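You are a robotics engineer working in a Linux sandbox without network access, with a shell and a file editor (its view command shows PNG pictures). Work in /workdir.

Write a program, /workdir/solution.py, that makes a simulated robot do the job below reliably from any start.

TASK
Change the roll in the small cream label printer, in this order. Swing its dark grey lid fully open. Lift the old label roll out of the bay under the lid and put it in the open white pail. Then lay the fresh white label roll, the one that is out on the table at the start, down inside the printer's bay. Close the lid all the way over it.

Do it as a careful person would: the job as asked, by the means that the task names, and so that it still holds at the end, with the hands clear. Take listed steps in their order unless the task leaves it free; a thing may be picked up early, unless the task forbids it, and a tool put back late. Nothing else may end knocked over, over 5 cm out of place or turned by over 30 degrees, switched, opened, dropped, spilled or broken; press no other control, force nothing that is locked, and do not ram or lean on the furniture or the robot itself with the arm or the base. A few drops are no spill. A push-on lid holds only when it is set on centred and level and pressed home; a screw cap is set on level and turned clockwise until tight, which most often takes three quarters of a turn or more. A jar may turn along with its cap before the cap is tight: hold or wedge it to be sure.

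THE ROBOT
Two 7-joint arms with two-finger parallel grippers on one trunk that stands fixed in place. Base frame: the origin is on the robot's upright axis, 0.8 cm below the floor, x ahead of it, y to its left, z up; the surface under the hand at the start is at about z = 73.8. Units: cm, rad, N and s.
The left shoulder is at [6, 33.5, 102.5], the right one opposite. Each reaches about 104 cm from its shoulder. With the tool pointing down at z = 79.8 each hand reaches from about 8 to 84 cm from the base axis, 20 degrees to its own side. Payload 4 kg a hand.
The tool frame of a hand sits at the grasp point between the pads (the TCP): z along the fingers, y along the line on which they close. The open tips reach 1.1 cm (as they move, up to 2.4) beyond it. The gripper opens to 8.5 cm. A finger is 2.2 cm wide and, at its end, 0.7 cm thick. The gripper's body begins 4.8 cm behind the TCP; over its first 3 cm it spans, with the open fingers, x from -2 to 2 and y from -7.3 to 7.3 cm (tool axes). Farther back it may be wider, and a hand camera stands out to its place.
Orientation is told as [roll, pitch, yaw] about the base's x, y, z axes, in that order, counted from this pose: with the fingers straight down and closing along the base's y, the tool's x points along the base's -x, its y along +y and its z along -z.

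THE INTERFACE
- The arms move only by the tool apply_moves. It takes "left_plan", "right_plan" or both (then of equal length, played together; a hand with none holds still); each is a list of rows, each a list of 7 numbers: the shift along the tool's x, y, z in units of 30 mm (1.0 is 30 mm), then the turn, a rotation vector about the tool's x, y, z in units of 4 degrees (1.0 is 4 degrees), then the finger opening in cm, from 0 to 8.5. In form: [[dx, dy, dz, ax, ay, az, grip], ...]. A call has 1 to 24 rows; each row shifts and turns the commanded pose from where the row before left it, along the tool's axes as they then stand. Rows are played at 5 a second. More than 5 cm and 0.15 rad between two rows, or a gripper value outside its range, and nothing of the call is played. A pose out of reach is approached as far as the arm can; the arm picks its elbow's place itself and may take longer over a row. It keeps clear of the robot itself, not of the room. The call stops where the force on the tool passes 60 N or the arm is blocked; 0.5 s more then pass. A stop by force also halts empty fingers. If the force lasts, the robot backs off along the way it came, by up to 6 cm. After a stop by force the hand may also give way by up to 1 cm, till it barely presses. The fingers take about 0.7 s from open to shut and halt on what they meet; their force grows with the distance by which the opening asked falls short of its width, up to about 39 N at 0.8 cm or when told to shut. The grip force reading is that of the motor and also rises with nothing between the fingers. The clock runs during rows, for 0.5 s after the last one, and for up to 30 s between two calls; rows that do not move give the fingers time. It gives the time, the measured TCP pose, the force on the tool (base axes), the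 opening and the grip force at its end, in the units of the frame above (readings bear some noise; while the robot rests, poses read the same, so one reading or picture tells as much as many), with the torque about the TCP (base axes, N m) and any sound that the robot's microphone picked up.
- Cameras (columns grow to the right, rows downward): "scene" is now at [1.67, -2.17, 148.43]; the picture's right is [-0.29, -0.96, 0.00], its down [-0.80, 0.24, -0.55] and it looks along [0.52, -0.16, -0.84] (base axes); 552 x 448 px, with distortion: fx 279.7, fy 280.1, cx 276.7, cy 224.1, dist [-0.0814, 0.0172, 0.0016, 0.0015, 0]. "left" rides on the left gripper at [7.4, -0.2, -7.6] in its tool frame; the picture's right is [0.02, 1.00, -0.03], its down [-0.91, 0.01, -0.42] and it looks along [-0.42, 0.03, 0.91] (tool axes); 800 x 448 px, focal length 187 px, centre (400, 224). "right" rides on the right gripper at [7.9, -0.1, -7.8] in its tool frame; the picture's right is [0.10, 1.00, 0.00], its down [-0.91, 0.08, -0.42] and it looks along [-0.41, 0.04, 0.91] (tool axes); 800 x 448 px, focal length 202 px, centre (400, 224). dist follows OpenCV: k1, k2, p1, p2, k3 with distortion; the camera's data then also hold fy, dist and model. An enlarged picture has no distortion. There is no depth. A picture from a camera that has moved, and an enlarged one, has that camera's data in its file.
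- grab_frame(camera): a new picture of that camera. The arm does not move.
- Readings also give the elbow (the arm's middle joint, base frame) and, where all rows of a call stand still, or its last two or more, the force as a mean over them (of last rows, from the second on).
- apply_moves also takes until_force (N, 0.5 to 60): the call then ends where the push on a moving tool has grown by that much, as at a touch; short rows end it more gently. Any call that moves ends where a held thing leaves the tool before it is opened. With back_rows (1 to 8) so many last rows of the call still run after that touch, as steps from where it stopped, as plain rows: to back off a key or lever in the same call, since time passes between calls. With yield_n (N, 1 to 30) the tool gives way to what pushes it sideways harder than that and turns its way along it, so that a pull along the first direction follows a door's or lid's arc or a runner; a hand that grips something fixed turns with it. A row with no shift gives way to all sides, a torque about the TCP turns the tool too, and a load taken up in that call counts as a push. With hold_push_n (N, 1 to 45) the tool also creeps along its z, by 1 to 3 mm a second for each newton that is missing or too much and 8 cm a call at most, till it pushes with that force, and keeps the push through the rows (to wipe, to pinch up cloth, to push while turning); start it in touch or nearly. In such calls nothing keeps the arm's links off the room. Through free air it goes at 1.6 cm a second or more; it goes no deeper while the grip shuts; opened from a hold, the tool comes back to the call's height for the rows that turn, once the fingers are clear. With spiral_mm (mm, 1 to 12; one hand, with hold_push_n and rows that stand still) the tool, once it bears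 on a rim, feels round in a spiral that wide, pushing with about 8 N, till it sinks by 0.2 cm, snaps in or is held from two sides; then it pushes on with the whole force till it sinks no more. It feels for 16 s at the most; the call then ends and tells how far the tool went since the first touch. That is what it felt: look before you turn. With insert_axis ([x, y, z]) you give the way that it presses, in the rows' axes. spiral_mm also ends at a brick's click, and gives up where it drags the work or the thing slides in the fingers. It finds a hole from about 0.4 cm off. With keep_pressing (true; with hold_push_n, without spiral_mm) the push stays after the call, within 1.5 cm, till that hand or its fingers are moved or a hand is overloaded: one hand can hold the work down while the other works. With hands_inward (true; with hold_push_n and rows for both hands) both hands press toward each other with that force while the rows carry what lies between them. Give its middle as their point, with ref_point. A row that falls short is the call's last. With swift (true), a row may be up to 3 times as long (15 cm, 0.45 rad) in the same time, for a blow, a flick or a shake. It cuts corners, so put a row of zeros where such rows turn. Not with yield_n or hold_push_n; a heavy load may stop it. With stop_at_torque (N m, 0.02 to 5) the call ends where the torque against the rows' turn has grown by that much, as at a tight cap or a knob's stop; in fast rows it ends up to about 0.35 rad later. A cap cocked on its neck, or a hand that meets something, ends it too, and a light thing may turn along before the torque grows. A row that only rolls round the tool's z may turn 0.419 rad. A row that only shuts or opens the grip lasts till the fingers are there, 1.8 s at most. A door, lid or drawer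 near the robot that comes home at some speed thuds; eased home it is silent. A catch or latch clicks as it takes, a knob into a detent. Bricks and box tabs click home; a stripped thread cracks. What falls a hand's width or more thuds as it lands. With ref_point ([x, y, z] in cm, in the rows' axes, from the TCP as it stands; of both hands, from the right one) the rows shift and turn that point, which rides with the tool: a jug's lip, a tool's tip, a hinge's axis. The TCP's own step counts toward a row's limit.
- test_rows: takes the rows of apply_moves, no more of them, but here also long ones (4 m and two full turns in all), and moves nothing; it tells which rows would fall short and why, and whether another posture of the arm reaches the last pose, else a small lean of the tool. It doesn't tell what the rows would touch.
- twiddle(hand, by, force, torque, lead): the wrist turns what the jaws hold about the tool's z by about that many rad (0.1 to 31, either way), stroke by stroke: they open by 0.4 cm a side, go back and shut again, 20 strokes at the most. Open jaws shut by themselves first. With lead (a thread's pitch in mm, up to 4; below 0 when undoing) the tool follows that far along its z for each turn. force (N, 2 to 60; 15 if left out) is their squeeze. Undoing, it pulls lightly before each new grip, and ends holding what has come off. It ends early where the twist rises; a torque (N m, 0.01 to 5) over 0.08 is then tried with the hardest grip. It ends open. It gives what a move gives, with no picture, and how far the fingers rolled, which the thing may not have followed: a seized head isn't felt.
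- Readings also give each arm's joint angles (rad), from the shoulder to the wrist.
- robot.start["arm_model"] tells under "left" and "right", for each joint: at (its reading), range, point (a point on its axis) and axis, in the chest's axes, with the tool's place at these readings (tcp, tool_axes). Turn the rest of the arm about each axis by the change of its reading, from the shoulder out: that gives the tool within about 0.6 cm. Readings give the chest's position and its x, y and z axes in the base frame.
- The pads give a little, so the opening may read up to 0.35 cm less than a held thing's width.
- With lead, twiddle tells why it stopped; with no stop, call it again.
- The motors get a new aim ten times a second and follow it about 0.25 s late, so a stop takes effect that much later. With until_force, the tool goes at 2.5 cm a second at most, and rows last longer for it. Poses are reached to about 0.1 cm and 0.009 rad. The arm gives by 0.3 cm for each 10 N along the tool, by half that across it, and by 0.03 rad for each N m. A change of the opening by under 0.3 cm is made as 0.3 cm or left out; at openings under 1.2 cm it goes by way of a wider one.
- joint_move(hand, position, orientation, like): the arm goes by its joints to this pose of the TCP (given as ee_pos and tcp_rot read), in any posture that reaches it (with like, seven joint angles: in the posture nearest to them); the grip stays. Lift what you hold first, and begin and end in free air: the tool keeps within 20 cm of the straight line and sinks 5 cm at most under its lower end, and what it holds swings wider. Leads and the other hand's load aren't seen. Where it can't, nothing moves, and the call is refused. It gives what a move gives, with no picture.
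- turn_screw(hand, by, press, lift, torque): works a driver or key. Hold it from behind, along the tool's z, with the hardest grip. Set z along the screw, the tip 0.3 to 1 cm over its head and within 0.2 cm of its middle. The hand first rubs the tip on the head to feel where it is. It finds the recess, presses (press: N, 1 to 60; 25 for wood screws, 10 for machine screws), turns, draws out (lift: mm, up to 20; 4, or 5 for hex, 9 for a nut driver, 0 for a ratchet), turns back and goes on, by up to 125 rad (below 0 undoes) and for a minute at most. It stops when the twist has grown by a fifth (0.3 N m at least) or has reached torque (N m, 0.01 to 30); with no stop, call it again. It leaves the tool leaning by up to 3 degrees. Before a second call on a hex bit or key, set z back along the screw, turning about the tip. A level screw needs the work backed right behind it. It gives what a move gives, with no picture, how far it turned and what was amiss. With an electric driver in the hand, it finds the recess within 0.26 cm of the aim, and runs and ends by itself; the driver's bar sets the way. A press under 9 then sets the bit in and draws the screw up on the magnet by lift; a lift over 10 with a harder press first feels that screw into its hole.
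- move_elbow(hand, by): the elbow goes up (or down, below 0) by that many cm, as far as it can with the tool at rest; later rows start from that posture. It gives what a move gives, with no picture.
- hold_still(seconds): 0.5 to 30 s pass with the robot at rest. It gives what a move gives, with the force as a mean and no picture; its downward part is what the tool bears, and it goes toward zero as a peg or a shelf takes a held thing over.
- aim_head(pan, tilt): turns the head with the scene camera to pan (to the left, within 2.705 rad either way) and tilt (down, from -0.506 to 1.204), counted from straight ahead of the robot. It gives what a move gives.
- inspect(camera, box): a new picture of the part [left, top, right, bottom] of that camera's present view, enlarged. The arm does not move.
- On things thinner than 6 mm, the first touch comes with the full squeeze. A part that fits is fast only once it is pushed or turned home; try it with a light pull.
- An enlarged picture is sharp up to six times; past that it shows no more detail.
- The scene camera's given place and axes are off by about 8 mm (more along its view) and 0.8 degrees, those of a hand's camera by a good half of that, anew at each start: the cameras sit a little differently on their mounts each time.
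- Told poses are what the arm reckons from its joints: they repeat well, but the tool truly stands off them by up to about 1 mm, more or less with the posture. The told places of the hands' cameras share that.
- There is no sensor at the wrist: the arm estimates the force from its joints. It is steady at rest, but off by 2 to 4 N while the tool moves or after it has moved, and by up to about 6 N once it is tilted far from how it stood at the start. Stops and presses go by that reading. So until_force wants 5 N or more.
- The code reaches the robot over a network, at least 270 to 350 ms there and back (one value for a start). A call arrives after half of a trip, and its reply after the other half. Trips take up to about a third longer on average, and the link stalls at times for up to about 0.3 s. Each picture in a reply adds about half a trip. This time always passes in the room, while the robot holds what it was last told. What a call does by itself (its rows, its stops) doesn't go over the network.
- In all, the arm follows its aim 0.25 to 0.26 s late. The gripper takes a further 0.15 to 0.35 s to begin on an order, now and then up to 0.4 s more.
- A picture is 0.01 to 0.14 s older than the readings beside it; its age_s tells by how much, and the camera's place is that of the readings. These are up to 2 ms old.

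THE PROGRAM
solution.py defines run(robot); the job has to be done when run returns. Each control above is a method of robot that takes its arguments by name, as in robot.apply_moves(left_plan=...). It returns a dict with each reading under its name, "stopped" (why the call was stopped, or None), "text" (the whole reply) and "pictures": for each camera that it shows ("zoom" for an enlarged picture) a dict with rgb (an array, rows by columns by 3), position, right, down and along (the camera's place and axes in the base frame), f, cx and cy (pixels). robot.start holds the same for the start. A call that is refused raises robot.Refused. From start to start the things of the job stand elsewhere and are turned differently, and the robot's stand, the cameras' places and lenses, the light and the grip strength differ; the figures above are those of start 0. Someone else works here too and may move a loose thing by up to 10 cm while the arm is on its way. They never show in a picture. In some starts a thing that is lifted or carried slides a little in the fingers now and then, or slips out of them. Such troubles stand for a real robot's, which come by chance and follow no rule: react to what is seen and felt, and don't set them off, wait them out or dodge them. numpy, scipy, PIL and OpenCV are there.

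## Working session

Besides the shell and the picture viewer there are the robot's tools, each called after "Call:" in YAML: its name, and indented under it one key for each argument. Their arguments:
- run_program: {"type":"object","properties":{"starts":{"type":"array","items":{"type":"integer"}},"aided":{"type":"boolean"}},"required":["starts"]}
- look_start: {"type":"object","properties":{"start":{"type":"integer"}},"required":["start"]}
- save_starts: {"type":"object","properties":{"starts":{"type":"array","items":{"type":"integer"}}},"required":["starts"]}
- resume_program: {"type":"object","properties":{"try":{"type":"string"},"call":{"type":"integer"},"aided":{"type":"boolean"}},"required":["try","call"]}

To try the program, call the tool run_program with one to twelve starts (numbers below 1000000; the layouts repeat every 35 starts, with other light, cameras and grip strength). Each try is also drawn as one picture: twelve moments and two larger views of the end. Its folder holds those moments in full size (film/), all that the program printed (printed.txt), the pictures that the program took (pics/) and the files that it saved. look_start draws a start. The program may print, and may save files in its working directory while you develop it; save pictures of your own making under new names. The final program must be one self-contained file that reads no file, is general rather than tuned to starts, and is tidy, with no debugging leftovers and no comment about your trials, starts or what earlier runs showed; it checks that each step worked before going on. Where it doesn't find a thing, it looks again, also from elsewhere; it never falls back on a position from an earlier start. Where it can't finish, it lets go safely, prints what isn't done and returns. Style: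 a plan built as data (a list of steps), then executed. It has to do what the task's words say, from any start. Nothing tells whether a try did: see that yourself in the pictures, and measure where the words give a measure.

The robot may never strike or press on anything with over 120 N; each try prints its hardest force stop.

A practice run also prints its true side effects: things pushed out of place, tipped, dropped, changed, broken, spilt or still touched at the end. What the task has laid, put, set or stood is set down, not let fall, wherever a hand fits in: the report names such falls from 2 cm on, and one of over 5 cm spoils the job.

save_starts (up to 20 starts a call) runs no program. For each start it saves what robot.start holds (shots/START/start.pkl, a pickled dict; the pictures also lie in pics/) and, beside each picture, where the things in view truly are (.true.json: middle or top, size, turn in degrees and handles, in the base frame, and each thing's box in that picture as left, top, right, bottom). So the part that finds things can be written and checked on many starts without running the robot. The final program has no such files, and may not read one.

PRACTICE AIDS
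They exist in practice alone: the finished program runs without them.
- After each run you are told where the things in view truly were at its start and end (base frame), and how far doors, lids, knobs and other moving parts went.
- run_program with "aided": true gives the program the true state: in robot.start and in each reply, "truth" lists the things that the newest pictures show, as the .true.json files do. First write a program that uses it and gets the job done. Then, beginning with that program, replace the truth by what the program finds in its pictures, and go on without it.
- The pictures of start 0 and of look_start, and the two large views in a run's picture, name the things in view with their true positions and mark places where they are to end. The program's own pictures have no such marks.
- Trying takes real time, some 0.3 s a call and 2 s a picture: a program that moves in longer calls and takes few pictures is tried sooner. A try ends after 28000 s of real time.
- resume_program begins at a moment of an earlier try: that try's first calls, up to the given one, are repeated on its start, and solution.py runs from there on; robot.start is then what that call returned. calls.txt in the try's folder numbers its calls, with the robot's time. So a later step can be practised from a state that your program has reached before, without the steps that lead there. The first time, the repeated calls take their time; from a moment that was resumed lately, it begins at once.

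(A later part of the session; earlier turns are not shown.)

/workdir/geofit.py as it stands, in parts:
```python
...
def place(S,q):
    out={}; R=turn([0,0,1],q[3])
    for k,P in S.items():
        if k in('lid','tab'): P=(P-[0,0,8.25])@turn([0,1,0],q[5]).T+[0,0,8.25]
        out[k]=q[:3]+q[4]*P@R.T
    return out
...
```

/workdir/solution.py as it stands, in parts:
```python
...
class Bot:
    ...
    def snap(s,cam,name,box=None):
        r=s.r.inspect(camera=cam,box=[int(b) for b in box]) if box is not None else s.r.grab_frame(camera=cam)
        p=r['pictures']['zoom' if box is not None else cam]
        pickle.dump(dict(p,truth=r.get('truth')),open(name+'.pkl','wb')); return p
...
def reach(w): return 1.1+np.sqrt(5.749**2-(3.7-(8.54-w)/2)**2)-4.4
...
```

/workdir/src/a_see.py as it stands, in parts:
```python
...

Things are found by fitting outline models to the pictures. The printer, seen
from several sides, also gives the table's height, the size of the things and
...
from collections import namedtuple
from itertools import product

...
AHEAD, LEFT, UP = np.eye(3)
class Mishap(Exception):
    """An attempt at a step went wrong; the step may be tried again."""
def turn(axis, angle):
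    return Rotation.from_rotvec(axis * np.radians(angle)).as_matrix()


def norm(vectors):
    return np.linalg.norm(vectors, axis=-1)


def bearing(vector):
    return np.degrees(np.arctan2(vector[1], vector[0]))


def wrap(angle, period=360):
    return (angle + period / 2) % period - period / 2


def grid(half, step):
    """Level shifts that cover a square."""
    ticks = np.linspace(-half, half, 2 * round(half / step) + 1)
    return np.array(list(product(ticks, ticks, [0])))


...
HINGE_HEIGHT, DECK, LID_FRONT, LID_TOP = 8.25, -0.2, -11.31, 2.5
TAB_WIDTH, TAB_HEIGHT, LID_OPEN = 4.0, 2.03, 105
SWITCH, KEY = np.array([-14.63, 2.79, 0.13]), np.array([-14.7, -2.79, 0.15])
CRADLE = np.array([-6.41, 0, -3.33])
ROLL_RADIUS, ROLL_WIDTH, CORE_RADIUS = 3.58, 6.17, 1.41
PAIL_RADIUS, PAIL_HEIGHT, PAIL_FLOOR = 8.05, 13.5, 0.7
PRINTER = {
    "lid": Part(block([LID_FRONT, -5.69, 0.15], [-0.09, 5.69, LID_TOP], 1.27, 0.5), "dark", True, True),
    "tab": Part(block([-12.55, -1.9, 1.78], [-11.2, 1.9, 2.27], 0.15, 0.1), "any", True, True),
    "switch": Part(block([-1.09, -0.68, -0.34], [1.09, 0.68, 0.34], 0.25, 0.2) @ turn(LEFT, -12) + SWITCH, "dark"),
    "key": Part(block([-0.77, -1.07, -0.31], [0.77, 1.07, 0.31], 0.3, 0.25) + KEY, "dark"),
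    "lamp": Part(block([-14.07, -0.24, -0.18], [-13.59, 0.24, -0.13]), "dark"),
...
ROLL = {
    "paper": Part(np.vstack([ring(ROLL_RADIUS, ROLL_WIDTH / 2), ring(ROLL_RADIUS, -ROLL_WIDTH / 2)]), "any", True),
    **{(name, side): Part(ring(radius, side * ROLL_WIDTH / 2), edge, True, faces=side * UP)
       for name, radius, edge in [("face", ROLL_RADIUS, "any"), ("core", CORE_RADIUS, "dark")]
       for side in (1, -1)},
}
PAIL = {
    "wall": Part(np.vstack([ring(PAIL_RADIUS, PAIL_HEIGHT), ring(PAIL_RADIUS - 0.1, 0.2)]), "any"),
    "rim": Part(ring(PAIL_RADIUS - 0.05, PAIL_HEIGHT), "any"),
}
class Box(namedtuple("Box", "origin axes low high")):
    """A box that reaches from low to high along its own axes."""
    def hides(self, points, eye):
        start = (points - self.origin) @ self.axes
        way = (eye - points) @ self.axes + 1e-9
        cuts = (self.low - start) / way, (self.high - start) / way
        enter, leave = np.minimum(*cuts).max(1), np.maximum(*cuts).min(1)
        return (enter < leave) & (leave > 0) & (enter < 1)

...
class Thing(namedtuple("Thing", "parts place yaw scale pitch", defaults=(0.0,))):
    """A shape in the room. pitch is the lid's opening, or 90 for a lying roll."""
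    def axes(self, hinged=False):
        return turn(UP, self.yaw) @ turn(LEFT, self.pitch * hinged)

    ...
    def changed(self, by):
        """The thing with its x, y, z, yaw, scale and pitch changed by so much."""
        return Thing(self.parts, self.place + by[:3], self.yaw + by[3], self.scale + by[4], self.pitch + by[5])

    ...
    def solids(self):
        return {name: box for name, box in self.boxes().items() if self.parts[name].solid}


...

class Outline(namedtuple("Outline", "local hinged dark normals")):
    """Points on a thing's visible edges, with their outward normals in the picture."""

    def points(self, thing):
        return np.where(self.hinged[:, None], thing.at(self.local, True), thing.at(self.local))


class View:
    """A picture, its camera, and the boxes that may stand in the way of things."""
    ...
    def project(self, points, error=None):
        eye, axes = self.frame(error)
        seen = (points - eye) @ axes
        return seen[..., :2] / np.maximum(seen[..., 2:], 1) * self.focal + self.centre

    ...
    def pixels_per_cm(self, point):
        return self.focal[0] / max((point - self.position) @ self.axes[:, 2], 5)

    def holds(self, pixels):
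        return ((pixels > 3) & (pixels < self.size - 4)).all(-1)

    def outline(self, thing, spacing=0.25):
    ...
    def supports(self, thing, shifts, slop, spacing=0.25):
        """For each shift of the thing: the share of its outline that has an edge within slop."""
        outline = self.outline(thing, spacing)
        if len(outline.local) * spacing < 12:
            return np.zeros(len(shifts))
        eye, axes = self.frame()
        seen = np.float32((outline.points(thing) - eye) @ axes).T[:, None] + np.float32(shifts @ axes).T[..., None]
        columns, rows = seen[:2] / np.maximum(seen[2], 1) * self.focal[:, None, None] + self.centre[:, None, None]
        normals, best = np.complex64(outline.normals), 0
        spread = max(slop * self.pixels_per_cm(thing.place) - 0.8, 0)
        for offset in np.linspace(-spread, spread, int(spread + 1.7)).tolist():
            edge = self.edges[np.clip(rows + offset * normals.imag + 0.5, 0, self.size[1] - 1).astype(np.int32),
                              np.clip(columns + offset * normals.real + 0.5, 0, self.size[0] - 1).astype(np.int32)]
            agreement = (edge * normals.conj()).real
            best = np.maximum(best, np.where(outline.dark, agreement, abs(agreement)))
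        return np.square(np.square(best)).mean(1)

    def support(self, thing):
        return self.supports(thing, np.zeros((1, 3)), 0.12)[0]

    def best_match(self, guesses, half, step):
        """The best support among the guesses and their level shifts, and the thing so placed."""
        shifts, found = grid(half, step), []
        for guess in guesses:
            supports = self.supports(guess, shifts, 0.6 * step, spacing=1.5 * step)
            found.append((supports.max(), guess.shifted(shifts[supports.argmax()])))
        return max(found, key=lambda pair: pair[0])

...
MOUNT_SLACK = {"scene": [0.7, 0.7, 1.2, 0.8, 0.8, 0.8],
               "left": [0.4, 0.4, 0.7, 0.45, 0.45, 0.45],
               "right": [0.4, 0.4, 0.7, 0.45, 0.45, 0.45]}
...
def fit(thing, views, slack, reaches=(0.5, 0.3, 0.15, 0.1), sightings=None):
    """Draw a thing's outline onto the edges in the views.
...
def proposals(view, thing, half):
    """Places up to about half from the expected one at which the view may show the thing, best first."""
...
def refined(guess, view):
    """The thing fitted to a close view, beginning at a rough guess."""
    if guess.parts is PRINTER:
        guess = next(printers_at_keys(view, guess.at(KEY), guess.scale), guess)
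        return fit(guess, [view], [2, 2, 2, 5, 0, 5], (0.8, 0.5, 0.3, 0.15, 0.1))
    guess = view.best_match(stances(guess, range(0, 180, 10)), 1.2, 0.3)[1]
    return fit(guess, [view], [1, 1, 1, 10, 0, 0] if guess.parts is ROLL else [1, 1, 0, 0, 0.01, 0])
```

View /workdir/tmp/m.png

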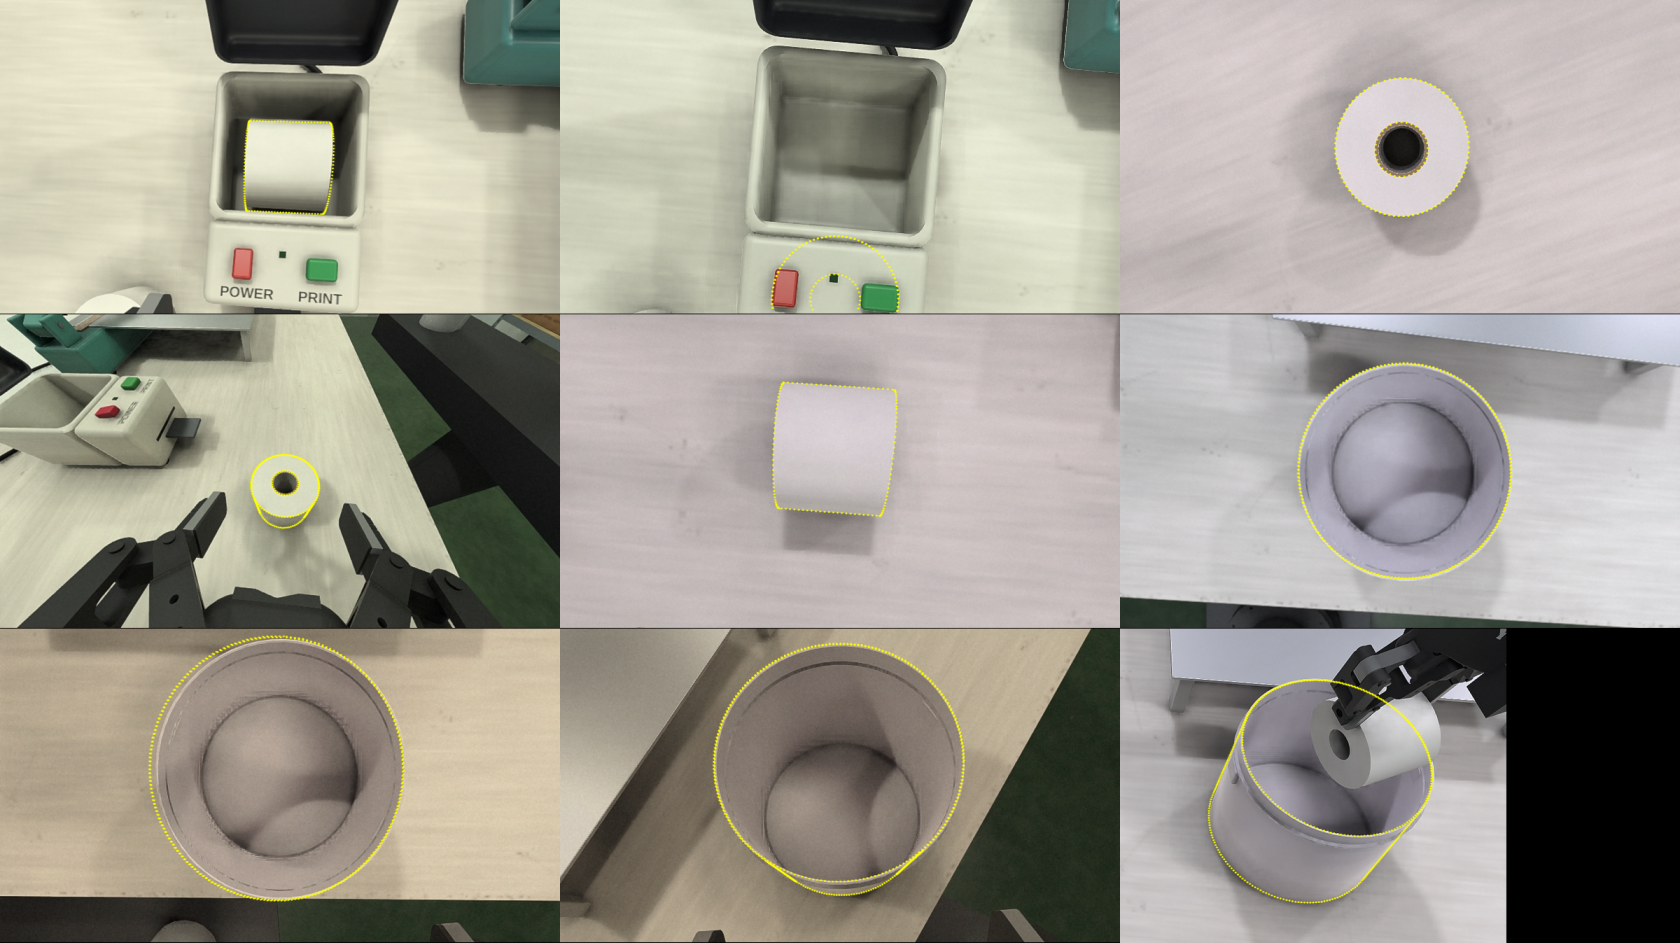

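```bash
cd /workdir && python3 - <<'EOF'
s=open('src/a_see.py').read()
s=s.replace('''        if len(outline.local) * spacing < 12:
            return np.zeros(len(shifts))
''','')
s=s.replace("return np.square(np.square(best)).mean(1)","return np.square(np.square(best)).sum(1) / max(len(normals), LEAST_OUTLINE / spacing)")
s=s.replace('''class Outline(''','''LEAST_OUTLINE = 20  # a shorter visible outline counts for less


class Outline(''')
s=s.replace("[1, 1, 0, 0, 0.01, 0]","[1, 1, 0, 0, 0.02, 0]")
open('src/a_see.py','w').write(s)
EOF
cat > src/b_arm.py <<'EOF'


# ------------------------------------------------------------------ arms

WIDE, PAD_HALF, WRIST, KNUCKLES = 8.5, 1.1, np.array([0, 0, -31]), np.array([0, 0, -7])
EASY_REACH, FULL_REACH = 68.5, 71.5  # from the shoulder to the wrist


class Pose(namedtuple("Pose", "place axes")):
    def at(self, local):
        return self.place + self.axes @ local

    def shifted(self, by):
        return Pose(self.place + by, self.axes)


def attitude(heading, lean):
    """Tool axes with the fingers leaning from straight down toward the heading, and the camera on that side."""
    return turn(UP, heading) @ turn(LEFT, -lean) @ np.diag([1, -1, -1])


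def pose_with(local, point, axes):
    """The pose that brings a point of the tool to a point in the room."""
    return Pose(point - axes @ local, axes)


def vantage(point, heading, lean, distance):
    """The pose from which the hand's camera sees a point just past the fingers."""
    return pose_with([7.6, 0, -7.7] + distance * turn(LEFT, -12) @ UP, point, attitude(heading, lean))


def tip_reach(opening):
    """How far the fingertips reach beyond the TCP; they swing on links."""
    return np.sqrt(5.75 ** 2 - (opening / 2 - 0.57) ** 2) - 3.3


def gripper_boxes(pose, opening):
    """Boxes round the gripper; the last one holds its camera."""
    half, tip = opening / 2, tip_reach(opening)
    finger = [((-PAD_HALF, half, tip - 3.8), (PAD_HALF, half + 1.2, tip)),
              ((-1.9, half - 1, -5.5), (1.9, half + 3.1, tip - 3.8)),
              ((-2, 0, -9.5), (2, 6.8, -4.8))]
    body = [((-3.7, -3.7, -31), (3.7, 3.7, -7.8)), ((-5.8, -2.3, -12), (9.5, 2.3, -7.8))]
    return [Box(pose.place, pose.axes * [1, side, 1], np.array(low), np.array(high))
            for side, spans in [(-1, finger), (1, finger + body)] for low, high in spans]


def waypoints(start, poses, step):
    """Poses on straight lines from start through the given ones, at most step and 7 degrees apart."""
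    found = []
    for end in poses:
        spin = Rotation.from_matrix(start.axes.T @ end.axes).as_rotvec(degrees=True)
        count = int(max(norm(end.place - start.place) / step, norm(spin) / 7)) + 1
        found += [Pose(start.place + share * (end.place - start.place), start.axes @ turn(spin, share))
                  for share in np.arange(1, count + 1) / count]
        start = end
    return found


class Link:
    """The robot, its latest readings and the number of clicks that it has heard."""

    def __init__(self, robot):
        self.robot, self.readings, self.clicks = robot, dict(robot.start), 0

    def call(self, control, **arguments):
        try:
            reply = getattr(self.robot, control)(**arguments)
        except self.robot.Refused as refusal:
            raise Mishap(f"{control} was refused: {refusal}") from refusal
        self.readings.update(reply)
        self.clicks += "click" in reply["text"]
        return reply


class Hand:
    def __init__(self, link, name, side):
        self.link, self.name, self.side = link, name, side
        self.shoulder = np.array([6, side * 33.5, 102.5])
        self.rest = Pose(self.shoulder + [46, side * 18.5, 12.5], attitude(0, 10))
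        self.opening = WIDE
        self.load = None  # the name of the roll that it has taken
        self.grasp = None  # that roll's middle in the tool's frame

    def read(self, what):
        return np.array(self.link.readings[f"{self.name}_{what}"])

    @property
    def pose(self):
        return Pose(self.read("ee_pos"), Rotation.from_euler("xyz", self.read("tcp_rot")).as_matrix() * [-1, 1, -1])

    @property
    def width(self):
        return float(self.read("grip_width"))

    @property
    def gripping(self):
        return self.width > self.opening + 0.4

    @property
    def resting(self):
        return norm(self.pose.place - self.rest.place) < 2

    def strain(self, pose):
        """How far the wrist lies outside the range in which the arm moves freely."""
        arm = pose.at(WRIST) - self.shoulder
        return max(norm(arm) - EASY_REACH, 32 - norm(arm[:2]), 0)

    def reaching(self, local, point, heading, lean):
        """Like pose_with, for the lean nearest to the given one that suits the arm."""
        leans = sorted(range(-10, 60), key=lambda other: abs(other - lean))
        return min((pose_with(local, point, attitude(heading, other)) for other in leans), key=self.strain)

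    def eased(self, pose):
        """The pose, shifted level as far as it takes to bring it within reach."""
        *level, height = pose.at(WRIST) - self.shoulder
        out = np.clip(norm(level), 24, np.sqrt(max(FULL_REACH ** 2 - height ** 2, 24 ** 2)))
        return pose.shifted(np.append(level, 0) * (out / norm(level) - 1))

    def play(self, rows, guard=None):
        limit = {"until_force": guard} if guard else {}
        for first in range(0, len(rows), 24):
            plan = [[*map(float, row), self.opening] for row in rows[first:first + 24]]
            reply = self.link.call("apply_moves", **{f"{self.name}_plan": plan}, **limit)
            if self.load and not self.gripping:
                raise Mishap(f"the {self.load} has left the fingers")
            if reply["stopped"]:
                return

    def grip(self, opening):
        self.opening = float(np.clip(opening, 0, WIDE))
        self.play([np.zeros(6)])

    def seize(self, width, name):
        self.grip(width - 1.2)
        if abs(self.width - width) > 0.6:
            raise Mishap(f"the fingers have missed the {name}")

    def move(self, poses, step=4, guard=None):
        """Head through the poses, till the force has grown by guard."""
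        route = [self.pose] + waypoints(self.pose, poses, step)
        self.play([[*(end.place - start.place) @ start.axes / 3,
                    *Rotation.from_matrix(start.axes.T @ end.axes).as_rotvec(degrees=True) / 4]
                   for start, end in zip(route, route[1:])], guard)

    def nudge(self, by, step=1.5):
        self.move([self.pose.shifted(by)], step)

    def go(self, pose, step=0.5):
        """Feel the way to a pose."""
        for _ in range(3):
            self.move([pose], step, guard=10)
            if norm(self.pose.place - pose.place) < 0.25:
                return
        raise Mishap(f"the {self.name} hand was held up on its way")

    def press(self, force, till_click=False):
        """Build up a push in small steps, as the arm gives. Returns how far the aim has moved."""
        idle, clicks, total = self.read("ft_force"), self.link.clicks, np.zeros(3)
        while norm(total) < 7 and not (till_click and self.link.clicks > clicks):
            missing = force + self.read("ft_force") - idle
            if missing @ force < 0.1 * force @ force:
                break
            shift = np.clip(0.025 * missing, -0.35, 0.35)
            self.nudge(shift)
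            total += shift
        return total

    def unwind(self):
        """Go to the rest pose by the joints, with the elbow up."""
        self.link.call("joint_move", hand=self.name, position=self.rest.place.tolist(),
                       orientation=Rotation.from_matrix(self.rest.axes * [-1, 1, -1]).as_euler("xyz").tolist(),
                       like=[-0.43 * self.side, 0.55, 0, 1.4, 0, 0.9, 0.43 * self.side])
EOF
cat > src/c_job.py <<'EOF'


# ------------------------------------------------------------------ the job

OLD, FRESH = "old roll", "fresh roll"
SURE, LIKELY = 0.62, 0.4  # support that it takes to find a thing, and to confirm it where it is expected
PANS, TILT = (0, 0.5, -0.5), 0.95  # rad
BENCH = np.array([55, 0, 82])  # the middle of the room that the arms work in
FRONT = np.array([-10, 0, 1])  # the point of the printer that cameras aim at
CORNERS = np.array(list(product([0, 0.5, 1], repeat=3)))


class Job:
    def __init__(self, robot):
        self.link = Link(robot)
        self.hands = [Hand(self.link, "left", 1), Hand(self.link, "right", -1)]
        self.mount_errors = {camera: np.zeros(6) for camera in MOUNT_SLACK}
        self.things = {}  # each thing as it was last seen or left
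        self.table = self.scale = None

    @property
    def printer(self):
        return self.things["printer"]

    @property
    def carrier(self):
        return next((hand for hand in self.hands if hand.load), None)

    def hand_near(self, name):
        return min(self.hands, key=lambda hand: norm(self.things[name].place - hand.shoulder))

    def on_table(self, point, height):
        return np.append(point[:2], self.table + self.scale * height)

    def roll_in_bay(self):
        return Thing(ROLL, self.printer.at(CRADLE), self.printer.yaw + 90, self.scale, 90)

    def roll_in_pail(self):
        return Thing(ROLL, self.on_table(self.things["pail"].place, PAIL_FLOOR + ROLL_RADIUS), 90, self.scale, 90)

    def roll_in_hand(self, hand):
        return Thing(ROLL, hand.pose.at(hand.grasp), bearing(hand.pose.axes[:, 1]), self.scale, 90)

    # ---- getting about

    def crowding(self, poses, grasp=None):
        """How much nearer than 1.5 cm a hand at these poses, or its roll, comes to the printer or the pail."""
        points = [box.origin + (box.low + CORNERS * (box.high - box.low)) @ box.axes.T
                  for pose in poses for box in gripper_boxes(pose, WIDE)]
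        if grasp is not None:
            points += [pose.at(grasp) + (2 * CORNERS - 1) * ROLL_RADIUS * self.scale for pose in poses]
        boxes = [box for name in ("printer", "pail") if name in self.things
                 for box in self.things[name].boxes().values()]
        return max(0, *(1.5 - box.distance(np.vstack(points)).min() for box in boxes))

    def travel(self, hand, pose, heights=(17, 24)):
        """Go up, across at the first of the heights that is clear, and down to a pose."""
        for height in heights:
            start, end = (hand.eased(low.shifted(UP * max(self.table + self.scale * height - low.place[2], 0)))
                          for low in (hand.pose, pose))
            route = [start] + [hand.eased(point) for point in waypoints(start, [end], 3.9)]
            if not self.crowding(route, hand.grasp):
                break
        for _ in range(3):
            hand.move(route + [hand.eased(pose)])
            if norm(hand.pose.place - hand.eased(pose).place) < 1:
                return
            route = route[np.argmin([norm(point.place - hand.pose.place) for point in route]):]
        raise Mishap(f"the {hand.name} hand didn't get where it was sent")

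    def park(self, but=None):
        for hand in self.hands:
            if hand is not but and not hand.resting:
                self.travel(hand, hand.rest, heights=[24])
                if not hand.load:
                    hand.unwind()

    def raise_hands(self):
        for hand in self.hands:
            hand.unwind()

    # ---- looking

    def picture(self, camera, box=None):
        if box is None:
            picture = self.link.call("grab_frame", camera=camera)["pictures"][camera]
        else:
            picture = self.link.call("inspect", camera=camera, box=box)["pictures"]["zoom"]
        screens = [box for hand in self.hands for box in gripper_boxes(hand.pose, hand.width)[:-1]]
        return View(picture, camera, self.mount_errors, screens)

    def view_of(self, thing, camera, box=None):
        """A new picture, with all that may hide the thing in it."""
        view, hand = self.picture(camera, box), self.carrier
        if thing.parts is not PRINTER:
            view.screens += self.printer.solids().values()
        if thing.parts is not ROLL and hand:
            half = self.scale * np.array([ROLL_RADIUS, ROLL_WIDTH / 2, ROLL_RADIUS])
            view.screens.append(Box(hand.pose.at(hand.grasp), hand.pose.axes @ turn(LEFT, -35), -half, half))
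        return view

    def close_up(self, thing, view):
        middle, radius = ((FRONT, 17) if thing.parts is PRINTER else
                          (UP * PAIL_HEIGHT / 2, 14) if thing.parts is PAIL else (0 * UP, 9))
        pixel, half = view.project(thing.at(middle)), radius * view.pixels_per_cm(thing.at(middle))
        if 3 * half > view.size[1] or not view.holds(pixel):
            return view
        box = np.clip([pixel - half, pixel + half], 0, view.size)
        return self.view_of(thing, view.camera, box.astype(int).ravel().tolist())

    def sight(self, camera, expected, half, apart_from=None, tries=3):
        """The thing as a camera shows it within about half of the expected place, and the view; or None twice."""
        view = self.view_of(expected, camera)
        passed = [apart_from.place] if apart_from else []
        for guess in proposals(view, expected, half):
            if tries and all(norm(guess.place - place) > 3 for place in passed):
                close = self.close_up(guess, view)
                thing = refined(guess, close)
                if close.support(thing) > SURE:
                    return thing, close
                passed.append(guess.place)
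                tries -= 1
        return None, None

    def sweep(self, expected, apart_from=None):
        """Sightings of a thing by the head's camera, as it looks over the table."""
        for pan in PANS:
            self.park()
            self.link.call("aim_head", pan=pan, tilt=TILT)
            thing, view = self.sight("scene", expected, 64, apart_from, tries=6)
            if thing:
                yield thing, view

    def look(self, hand, expected, half=8, apart_from=None):
        """Look for a thing near the expected place with a hand's camera, from two sides if need be."""
        self.park(but=hand)
        if expected.parts is PRINTER:
            point, lean = expected.at(FRONT), 25
        else:
            point, lean = expected.at(UP * (PAIL_HEIGHT if expected.parts is PAIL else 0)), 12
        heading = bearing(point - hand.shoulder) / 2
        for aside in (0, 1):
            self.travel(hand, vantage(point, heading - 40 * aside * hand.side, lean + 12 * aside, 28))
            thing = self.sight(hand.name, expected, half, apart_from)[0]
            if thing:
                return thing
        return None

    def find(self, hand, name):
        """Find a thing with a hand's camera: where it was last, or else where the head's camera sees it."""
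        last, other = self.things[name], self.things.get({OLD: FRESH, FRESH: OLD}.get(name))
        anywhere = last._replace(place=np.append(BENCH[:2], last.place[2]))
        hideouts = []
        if last.parts is ROLL:
            anywhere, hideouts = last._replace(place=self.on_table(BENCH, ROLL_RADIUS)), [self.roll_in_bay()]
        for lead in chain([last], (thing for thing, _ in self.sweep(anywhere, other)), hideouts):
            thing = self.look(hand, lead, apart_from=other)
            if thing:
                self.things[name] = thing
                return thing
        raise Mishap(f"the {name} is nowhere to be seen")

    def confirmed(self, hand, thing):
        """The thing as the hand's camera shows it from close by, or None if it has gone."""
        view = self.view_of(thing, hand.name)
        slack = [1, 1, 0.5, 5, 0, 0] if thing.parts is ROLL else [1, 1, 0, 0, 0, 0]
        thing = fit(view.best_match([thing], 1.2, 0.3)[1], [view], slack, (0.3, 0.15, 0.1))
        return thing if view.support(thing) > LIKELY else None

    def approach(self, hand, name, pose, way_in):
        """Hover by a pose at a thing and make sure that it is still there. Returns the corrected pose."""
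        self.travel(hand, pose.shifted(-way_in))
        before, now = self.things[name], self.confirmed(hand, self.things[name])
        if not now:
            raise Mishap(f"the {name} isn't where it was")
        self.things[name] = now
        pose = pose.shifted(now.place - before.place)
        hand.go(pose.shifted(-0.8 * way_in))
        return pose

    def measure_printer(self):
        """Fit the printer and the camera mounts to views from the head and from both hands."""
        for printer, view in self.sweep(Thing(PRINTER, BENCH - KEY, 0, 1)):
            sightings, views = [printer], [view]
            self.take_as_printer(printer)
            for hand, (aside, lean, distance) in product(self.hands, [(0, 20, 34), (-55, 32, 28), (55, 32, 24)]):
                self.park(but=hand)
                point = self.printer.at(FRONT)
                heading = bearing(point - hand.shoulder) - aside * hand.side
                self.travel(hand, vantage(point, heading, lean, distance))
                printer, view = self.sight(hand.name, self.printer._replace(scale=1), 0)
                if printer:
                    sightings.append(printer)
                    views.append(view)
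                    self.take_as_printer(crossed(sightings, views))
            if all(sum(view.camera == hand.name for view in views) >= 2 for hand in self.hands):
                self.take_as_printer(fit(self.printer, views, [2, 2, 2, 5, 0.1, 5], sightings=sightings))
                if min(view.support(self.printer) for view in views) > SURE:
                    return
                self.mount_errors.update({camera: np.zeros(6) for camera in MOUNT_SLACK})
        raise Mishap("the printer wasn't seen well enough")

    def take_as_printer(self, printer):
        self.things["printer"], self.scale = printer, printer.scale
        self.table = printer.place[2] - printer.scale * HINGE_HEIGHT

    def spot(self, name, parts, height):
        """Find a thing on the table with the head's camera."""
        for thing, _ in self.sweep(Thing(parts, self.on_table(BENCH, height), 0, self.scale), self.roll_in_bay()):
            self.things[name] = thing
            return
        raise Mishap(f"the {name} is nowhere to be seen")

    # ---- the lid

    def pinch(self, hand, angle, corner):
        """The pose in which a corner of the pads (1: the far one, -1: the near one) has the tab by its sides."""
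        tab = self.printer._replace(pitch=angle).at([LID_FRONT - 0.75 / self.scale, 0, TAB_HEIGHT], True)
        pad = [0.7 * corner, 0, tip_reach(TAB_WIDTH * self.scale) - 0.4]
        return hand.reaching(pad, tab, self.printer.yaw, 28 + angle / 12)

    def swing(self, hand, goal, helper=None):
        """Swing the lid by its tab to an angle. A helper holds the printer down till the catch has let go."""
        start, width = self.printer.pitch, TAB_WIDTH * self.scale
        corner = 1 if start + goal < LID_OPEN else -1
        way_in = self.printer.axes() @ [1.5, 0, -3]
        hand.grip(width + 1.4)
        hand.go(self.approach(hand, "printer", self.pinch(hand, start, corner), way_in))
        hand.seize(width, "tab")
        way_out = self.hold_down(helper) if helper else None
        angles = np.linspace(start, goal, int(abs(goal - start) / (1 if helper else 2.5)) + 2)
        hand.move([self.pinch(hand, angle, corner) for angle in angles[1:]])
        if helper:
            helper.move(way_out, step=1)
        hand.grip(width + 1.4)
        hand.nudge(-way_in)

    def hold_down(self, hand):
        """Press on the bare edge of the printer's deck. Returns the way back out."""
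        spot = self.printer.at([-14, 4.55 * hand.side, DECK])
        pose = pose_with([-PAD_HALF, 0, tip_reach(0)], spot, attitude(self.printer.yaw - 90 * hand.side, 66))
        outward = self.printer.axes() @ LEFT * hand.side
        hand.grip(0)
        self.travel(hand, pose.shifted(12 * outward + 4 * UP))
        hand.go(pose.shifted(outward + UP))
        hand.go(pose.shifted(0.4 * UP))
        lifted = hand.pose.shifted(0.6 * UP + outward) 
        pushed = hand.press(-35 * UP - 5 * outward)
        lifted = hand.pose.shifted(0.5 * UP - pushed)
        return [lifted, lifted.shifted(12 * outward + 4 * UP)]

    def open_lid(self):
        hand = self.hand_near("printer")
        if self.find(hand, "printer").pitch < 2:
            helper = self.hand_near(FRESH)
            self.park()
            self.swing(next(other for other in self.hands if other is not helper), 22, helper)
            if self.find(hand, "printer").pitch < 2:
                raise Mishap("the lid's catch hasn't let go")
        if self.printer.pitch < 45:
            self.swing(hand, 55)
            self.find(hand, "printer")
        if self.printer.pitch < 45:
            raise Mishap("the lid hasn't followed the hand")
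        self.swing(hand, LID_OPEN + 1.5)

    def lid_is_open(self):
        angle = self.find(self.hand_near("printer"), "printer").pitch
        self.things[OLD] = self.roll_in_bay()
        return angle > LID_OPEN - 2.5

    def lower_lid(self):
        hand = self.hand_near("printer")
        self.find(hand, "printer")
        for goal in (52, 6):
            if self.printer.pitch > goal + 10:
                self.swing(hand, goal)
                if self.find(hand, "printer").pitch > goal + 10:
                    raise Mishap("the lid hasn't followed the hand")

    def press_lid_home(self):
        hand, spot = self.hand_near("printer"), [LID_FRONT + 1.4, 0, LID_TOP]
        lifted = self.printer._replace(pitch=max(self.printer.pitch, 4) + 2)
        pose = hand.reaching([-PAD_HALF, 0, tip_reach(0)], lifted.at(spot, True), self.printer.yaw, 12)
        hand.grip(0)
        pose = self.approach(hand, "printer", pose, -3 * UP)
        hand.go(pose)
        pushed = hand.press(-52 * UP, till_click=True)
        hand.nudge(3 * UP - pushed)

    def lid_is_shut(self):
        hand = self.hand_near("printer")
        hand.grip(WIDE)
        return self.find(hand, "printer").pitch < 1.3

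    # ---- the rolls

    def grab(self, hand, name, pose, width, way_in, room):
        """Take a roll that is so wide between the fingers, opening them by so much more."""
        hand.grip(width * self.scale + room)
        hand.go(self.approach(hand, name, pose, way_in))
        hand.seize(width * self.scale, name)
        hand.load, hand.grasp = name, (self.things[name].place - hand.pose.place) @ hand.pose.axes * [1, 0, 1]

    def set_down(self, hand, pose, room):
        """Lower the roll till it bears, near this pose; open the fingers by so much and draw them off it."""
        hand.go(pose.shifted(2 * UP))
        for _ in range(3):
            hand.move([pose.shifted(-0.8 * UP)], step=0.22, guard=7)
            if hand.pose.place[2] < pose.place[2] + 0.8:
                break
        self.things[hand.load] = self.roll_in_hand(hand)
        hand.load = hand.grasp = None
        hand.grip(hand.width + room)

    def bare_spots(self):
        """Places on the table beside the printer at which the head's camera sees nothing, the handiest first."""
        view, roll = self.picture("scene"), self.things[FRESH]
        best = self.on_table(self.printer.at([-27, 22 * self.hand_near(FRESH).side, 0]), 0)
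        screens, spots = view.screens + [roll._replace(scale=1.5 * roll.scale).boxes()["paper"]], []
        for spot in best + grid(12, 4):
            points = spot + grid(7, 0.5)
            shown = ~np.any([box.hides(points, view.position) for box in screens], axis=0)
            columns, rows = np.clip(view.project(points[shown]), 0, view.size - 1).astype(int).T
            spots.append((np.sum(abs(view.slope[rows, columns]) > 8) + norm(spot - best), spot))
        return [spot for _, spot in sorted(spots, key=lambda pair: pair[0])]

    def lay_on_table(self, hand, spots, axes):
        poses = [pose_with(hand.grasp, self.on_table(spot, ROLL_RADIUS), axes) for spot in spots]
        pose = min(poses, key=lambda pose: hand.strain(pose) + 5 * self.crowding([pose]))
        self.travel(hand, pose.shifted(3 * UP), heights=(7, 17, 24))
        self.set_down(hand, pose, WIDE)
        hand.nudge(-7 * pose.axes[:, 2])

    def tip_over(self, hand, name):
        """Take a standing roll across its round side, turn it by a quarter and lay it on the table."""
        self.park()
        spots, roll = self.bare_spots(), self.find(hand, name)
        headings = sorted(range(20, 160, 5), key=lambda heading: abs(heading - 90))
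        poses = [Pose(roll.at(0.3 * UP), attitude(-hand.side * heading, 55)) for heading in headings]
        pose = min(poses, key=lambda pose: hand.strain(pose) + 5 * self.crowding([pose]))
        self.grab(hand, name, pose, 2 * ROLL_RADIUS, 5 * pose.axes[:, 2] - 3 * UP, WIDE)
        self.lay_on_table(hand, spots, attitude(self.printer.yaw - 90 * hand.side, -35))

    def take(self, name, beside):
        """Lift a roll by its flat faces, with the hand that is nearer to the thing named beside."""
        if self.carrier:
            return
        hand = self.hand_near(beside)
        roll = self.things[name] if not self.things[name].pitch else self.find(hand, name)
        if not roll.pitch:
            self.tip_over(hand, name)
            roll = self.find(hand, name)
        if not roll.pitch:
            raise Mishap(f"the {name} still stands")
        tips = [0, 0, tip_reach(ROLL_WIDTH * self.scale)]
        pose = hand.reaching(tips, roll.place + UP, wrap(roll.yaw + 90, 180), 18)
        in_bay = norm(roll.place - self.roll_in_bay().place) < 4
        self.grab(hand, name, pose, ROLL_WIDTH, -6 * UP, 1 if in_bay else WIDE)
        hand.nudge(8 * UP, step=1)

    def regauge(self, hand):
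        """See where the roll now sits between the fingers."""
        roll = self.confirmed(hand, self.roll_in_hand(hand))
        if roll:
            hand.grasp = (roll.place - hand.pose.place) @ hand.pose.axes * [1, 0, 1]

    def set_in_pail(self):
        hand = self.carrier
        self.find(hand, "pail")
        bed = self.roll_in_pail().place
        pose = pose_with(hand.grasp, bed, attitude(bearing(bed - hand.shoulder) / 2, 6))
        pose = pose.shifted((bed - pose.at(KNUCKLES)) * [1, 1, 0])
        way_in = -UP * (PAIL_HEIGHT * self.scale + 1.5)
        pose = self.approach(hand, "pail", pose, way_in)
        self.regauge(hand)
        self.set_down(hand, pose.shifted((bed - pose.at(hand.grasp)) * UP), 0.6)
        hand.go(pose.shifted(-way_in))

    def old_roll_is_in_pail(self):
        hand = self.hand_near("pail")
        self.find(hand, "pail")
        roll = self.sight(hand.name, self.roll_in_pail(), 0)[0]
        if roll:
            self.things[OLD] = roll
        return bool(roll)

    def lay_in_bay(self):
        hand = self.carrier
        pose = hand.reaching(hand.grasp, self.roll_in_bay().place, self.printer.yaw, 20)
        way_in = -UP * 9 * self.scale
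        pose = self.approach(hand, "printer", pose, way_in)
        self.regauge(hand)
        self.set_down(hand, pose_with(hand.grasp, self.roll_in_bay().place, pose.axes), 0.7)
        hand.nudge(-way_in, step=1)

    def fresh_roll_is_in_bay(self):
        hand = self.hand_near("printer")
        self.find(hand, "printer")
        bed = self.roll_in_bay()
        roll = self.sight(hand.name, bed, 0)[0]
        if roll:
            self.things[FRESH] = roll
        return bool(roll) and roll.pitch == 90 and norm(roll.place - bed.place) < 2

    # ---- after a mishap

    def back_off(self):
        """Note where a lost roll fell, and draw the hands back from what they touch."""
        for hand in self.hands:
            if hand.load and not hand.gripping:
                roll = self.roll_in_hand(hand)
                self.things[hand.load] = roll._replace(place=self.on_table(roll.place, ROLL_RADIUS))
                hand.load = hand.grasp = None
            if not hand.load and hand.gripping:
                hand.grip(hand.width + 1)
        for hand in self.hands:
            if not hand.resting:
                hand.nudge(5 * UP)


# ------------------------------------------------------------------ the plan

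Step = namedtuple("Step", "text actions check", defaults=(None,))
ATTEMPTS = 5

PLAN = [
    Step("raise the hands out of the view", [(Job.raise_hands,)]),
    Step("measure the printer", [(Job.measure_printer,)]),
    Step("find the pail", [(Job.spot, "pail", PAIL, 0)]),
    Step("find the fresh roll", [(Job.spot, FRESH, ROLL, ROLL_WIDTH / 2)]),
    Step("swing the lid fully open", [(Job.open_lid,)], Job.lid_is_open),
    Step("put the old roll in the pail", [(Job.take, OLD, "pail"), (Job.set_in_pail,)], Job.old_roll_is_in_pail),
    Step("lay the fresh roll in the bay", [(Job.take, FRESH, FRESH), (Job.lay_in_bay,)], Job.fresh_roll_is_in_bay),
    Step("close the lid", [(Job.lower_lid,), (Job.press_lid_home,)], Job.lid_is_shut),
    Step("take the hands away", [(Job.park,)]),
]


def carry_out(job, step):
    for _ in range(ATTEMPTS):
        try:
            for action, *arguments in step.actions:
                action(job, *arguments)
            if step.check is None or step.check(job):
                return True
            print(f"Trying to {step.text}: it didn't work.")
        except Mishap as mishap:
            print(f"Trying to {step.text}: {mishap}.")
            job.back_off()
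    return False


def run(robot):
    job = Job(robot)
    for number, step in enumerate(PLAN):
        if not carry_out(job, step):
            print("Not done:", "; ".join(step.text for step in PLAN[number:]))
            return
    print("The roll is changed.")
EOF
sed -i 's/^from itertools import product/from itertools import chain, product/' src/a_see.py
cat > src/z_dev.py <<'EOF'


# ---- dev only
import pickle as _pk, time as _tm, inspect as _ins
np.set_printoptions(precision=2, suppress=True, linewidth=200)
_S = dict(n=0, truth=[], link=None)
def _log(*a):
    with open('log.txt', 'a') as f: print(int(_S['link'].readings['t']) if _S['link'] else 0, *a, file=f)
def _who():
    return '/'.join([f.function for f in _ins.stack(0)[2:9] if f.function not in ('play', 'move', 'carry_out', 'run', '<module>', '_call')][:3][::-1])
_c0 = Link.call
def _call(self, control, **a):
    _S['link'] = self
    r = _c0(self, control, **a)
    if r.get('truth') and r.get('pictures'): _S['truth'] = r['truth']
    if r.get('pictures'): _S['pic'] = r['pictures']
    h = a.get('hand') or ('left' if 'left_plan' in a else 'right' if 'right_plan' in a else None)
    if h:
        L = self.readings
        _log('M', _who(), h[0], np.round(L[h+'_ee_pos'], 1), 'F', np.round(L[h+'_ft_force']).astype(int), 'w', L[h+'_grip_width'], int(L[h+'_grip_force']), 'q', np.round(L[h+'_joint angles'], 1),
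             *['!'+l[:100] for l in r['text'].split('\n') if not l.startswith(('t:', 'left_', 'right_', 'chest', 'head'))])
    return r
Link.call = _call
def _err(t):
    T = _S['truth']
    if t.parts is PRINTER:
        for x in T:
            if x['name'] == 'printer lid': return 'err', t.place - x['pivot'], 'lid %.1f' % x['now']
        return ()
    c = t.at(UP*6.77) if t.parts is PAIL else t.place
    X = [x for x in T if x['name'] == ('small pail' if t.parts is PAIL else 'label roll')]
    if not X: return ()
    x = min(X, key=lambda x: norm(c - x['centre'])); return 'err', c - x['centre'], x['yaw'], x['tilt']
_v0 = View.__init__
def _vi(self, picture, *a, **k):
    _v0(self, picture, *a, **k); self.raw = {k: v for k, v in picture.items() if k != 'rgb' and k != 'dist'}
View.__init__ = _vi
_s0 = View.support
def _sup(self, t):
    v = _s0(self, t); _S['n'] += 1
    kind = 'printer' if t.parts is PRINTER else 'pail' if t.parts is PAIL else 'roll'
    _log('V', _S['n'], _who(), self.camera, kind, 'sup %.2f' % v, t.place.round(1), 'yaw %.1f s %.3f p %.1f' % t[2:], *_err(t))
    im = self.rgb.copy()
    for u in self.project(self.outline(t).points(t)): cv2.circle(im, tuple(np.round(u*16).astype(int)), 16, (255, 255, 0), -1, cv2.LINE_AA, 4)
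    cv2.putText(im, '%d %s %.2f' % (_S['n'], kind, v), (5, 25), 0, .9, (255, 0, 255), 2)
    cv2.imwrite('v%03d.jpg' % _S['n'], im[..., ::-1])
    _pk.dump(dict(pic=dict(self.raw, rgb=cv2.imencode('.png', self.rgb)[1]), camera=self.camera, errors=self.mount_errors, screens=[tuple(b) for b in self.screens], kind=kind, thing=tuple(t)[1:], truth=_S['truth'], who=_who(), sup=v), open('v%03d.pkl' % _S['n'], 'wb'))
    return v
View.support = _sup
_p0 = print
def print(*a, **k):
    _p0(*a, **k)
    if not k: _log('P', *a)
EOF
cat > mk.sh <<'EOF'
#!/bin/sh
cd /workdir; cat src/a_see.py src/b_arm.py src/c_job.py "$@" > solution.py; python3 -c "import solution"
EOF
chmod +x mk.sh; sed -i '/lifted = hand.pose.shifted(0.6/d' src/c_job.py
cat >> src/a_see.py <<'EOF'


def crossed(sightings, views):
    """The printer at the scale at which its sightings, each made at scale 1, come to one place."""
    eyes = np.array([view.position for view in views])
    rays = np.array([sighting.place for sighting in sightings]) - eyes
    spread = rays - rays.mean(0)
    scale = -np.sum((eyes - eyes.mean(0)) * spread) / np.sum(spread ** 2)
    return sightings[-1]._replace(place=(eyes + scale * rays).mean(0), scale=scale)
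EOF
./mk.sh src/z_dev.py; df -h /workdir | tail -1
```

```text
/dev/vda        252G  1.8G   80G   3% /
```

Call:
run_program:
  starts: [3,19]
  aided: true

```text
start 3: the program ran to its end; ended at 403 s after 212 calls; force stops 0; side effects: none; picture: runs/010_start3/film.png
truly, at the start (base frame, cm): printer lid middle [78.8, 2.6, 88.1], turned to -0.0 degrees (shut 0.0, open 105.0); small pail middle [32.1, -36.2, 84.7], turned -24.0 degrees; label roll middle [37.3, 25.5, 80.9], turned 103.0 degrees; printer switch middle [70.1, 6.4, 86.3], turned to -12.0 degrees (shut -12.0, open 12.0); print key middle [69.4, 0.7, 86.3], slid to -0.0 (shut 0.0, open 0.3)
truly, at the end (base frame, cm): printer lid middle [79.3, 2.9, 88.1], turned to -0.0 degrees (shut 0.0, open 105.0); label roll middle [32.3, -36.3, 81.8], turned 177.0 degrees; small pail middle [32.1, -36.2, 84.7], turned -24.0 degrees; printer roll bay top [79.3, 2.9, 79.1], turned -96.0 degrees; sealer arm middle [87.9, -42.5, 97.5], turned to -22.0 degrees (shut -22.0, open 0.0)
truly, parts that move: printer lid turns from 0 (shut) to 105 (open) degrees: -0 at the start, -0 to 105 on the way, -0 at the end; printer switch turns from -12 (shut) to 12 (open) degrees: -12 at the start, -12 to -12 on the way, -12 at the end; print key slides from 0 (shut) to 3 (open) mm: -0 at the start, -0 to -0 on the way, -0 at the end; sealer arm turns from -22 (shut) to 0 (open) degrees: -22 at the start, -22 to -22 on the way, -22 at the end
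The roll is changed.

start 19: the program ran to its end; ended at 287 s after 162 calls; force stops 0; side effects: none; picture: runs/010_start19/film.png
truly, at the start (base frame, cm): printer lid middle [80.0, 0.2, 81.7], turned to 7.2 degrees (shut 0.0, open 105.0); label roll middle [79.2, 0.2, 76.2], turned -5.0 degrees; small pail middle [44.6, -31.4, 77.9], turned 165.0 degrees; label roll middle [53.0, 12.6, 74.5], turned -140.0 degrees
truly, at the end (base frame, cm): printer lid middle [88.3, -0.8, 84.2], turned to 105.0 degrees (shut 0.0, open 105.0); label roll middle [44.8, -31.5, 75.3], turned -178.0 degrees; small pail middle [44.6, -31.4, 77.9], turned 165.0 degrees; label roll middle [53.0, 12.6, 74.5], turned -140.0 degrees; bag sealer plug middle [111.0, -7.5, 78.6], turned -95.0 degrees; bag sealer cord middle [103.0, -21.1, 72.3]; label printer plug middle [112.0, 2.7, 78.6], turned -95.0 degrees; label printer cord middle [98.6, 1.9, 72.3]; sealer arm middle [88.4, -40.7, 89.6], turned to -22.0 degrees (shut -22.0, open 0.0); label printer middle [74.9, 0.6, 75.4], turned -96.0 degrees; bag sealer middle [73.8, -38.6, 76.5], turned -95.0 degrees; print key middle [71.2, -1.6, 79.4], slid to -0.0 (shut 0.0, open 0.3); printer switch middle [71.8, 3.5, 79.4], turned to -12.0 degrees (shut -12.0, open 12.0); lint roller middle [132.5, 12.0, 74.0], turned -10.0 degrees
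truly, parts that move: printer lid turns from 0 (shut) to 105 (open) degrees: 7.2 at the start, 7.2 to 105 on the way, 105 at the end; printer switch turns from -12 (shut) to 12 (open) degrees: -12 at the start, -12 to -12 on the way, -12 at the end; print key slides from 0 (shut) to 3 (open) mm: -0 at the start, -0 to -0 on the way, -0 at the end; sealer arm turns from -22 (shut) to 0 (open) degrees: -22 at the start, -22 to -22 on the way, -22 at the end
Trying to put the old roll in the pail: the right hand was held up on its way.
Trying to lay the fresh roll in the bay: the right hand was held up on its way.
Trying to lay the fresh roll in the bay: the right hand was held up on its way.
Trying to lay the fresh roll in the bay: the right hand was held up on its way.
Trying to lay the fresh roll in the bay: the right hand was held up on its way.
Trying to lay the fresh roll in the bay: the right hand was held up on its way.
Not done: lay the fresh roll in the bay; close the lid; take the hands away
```

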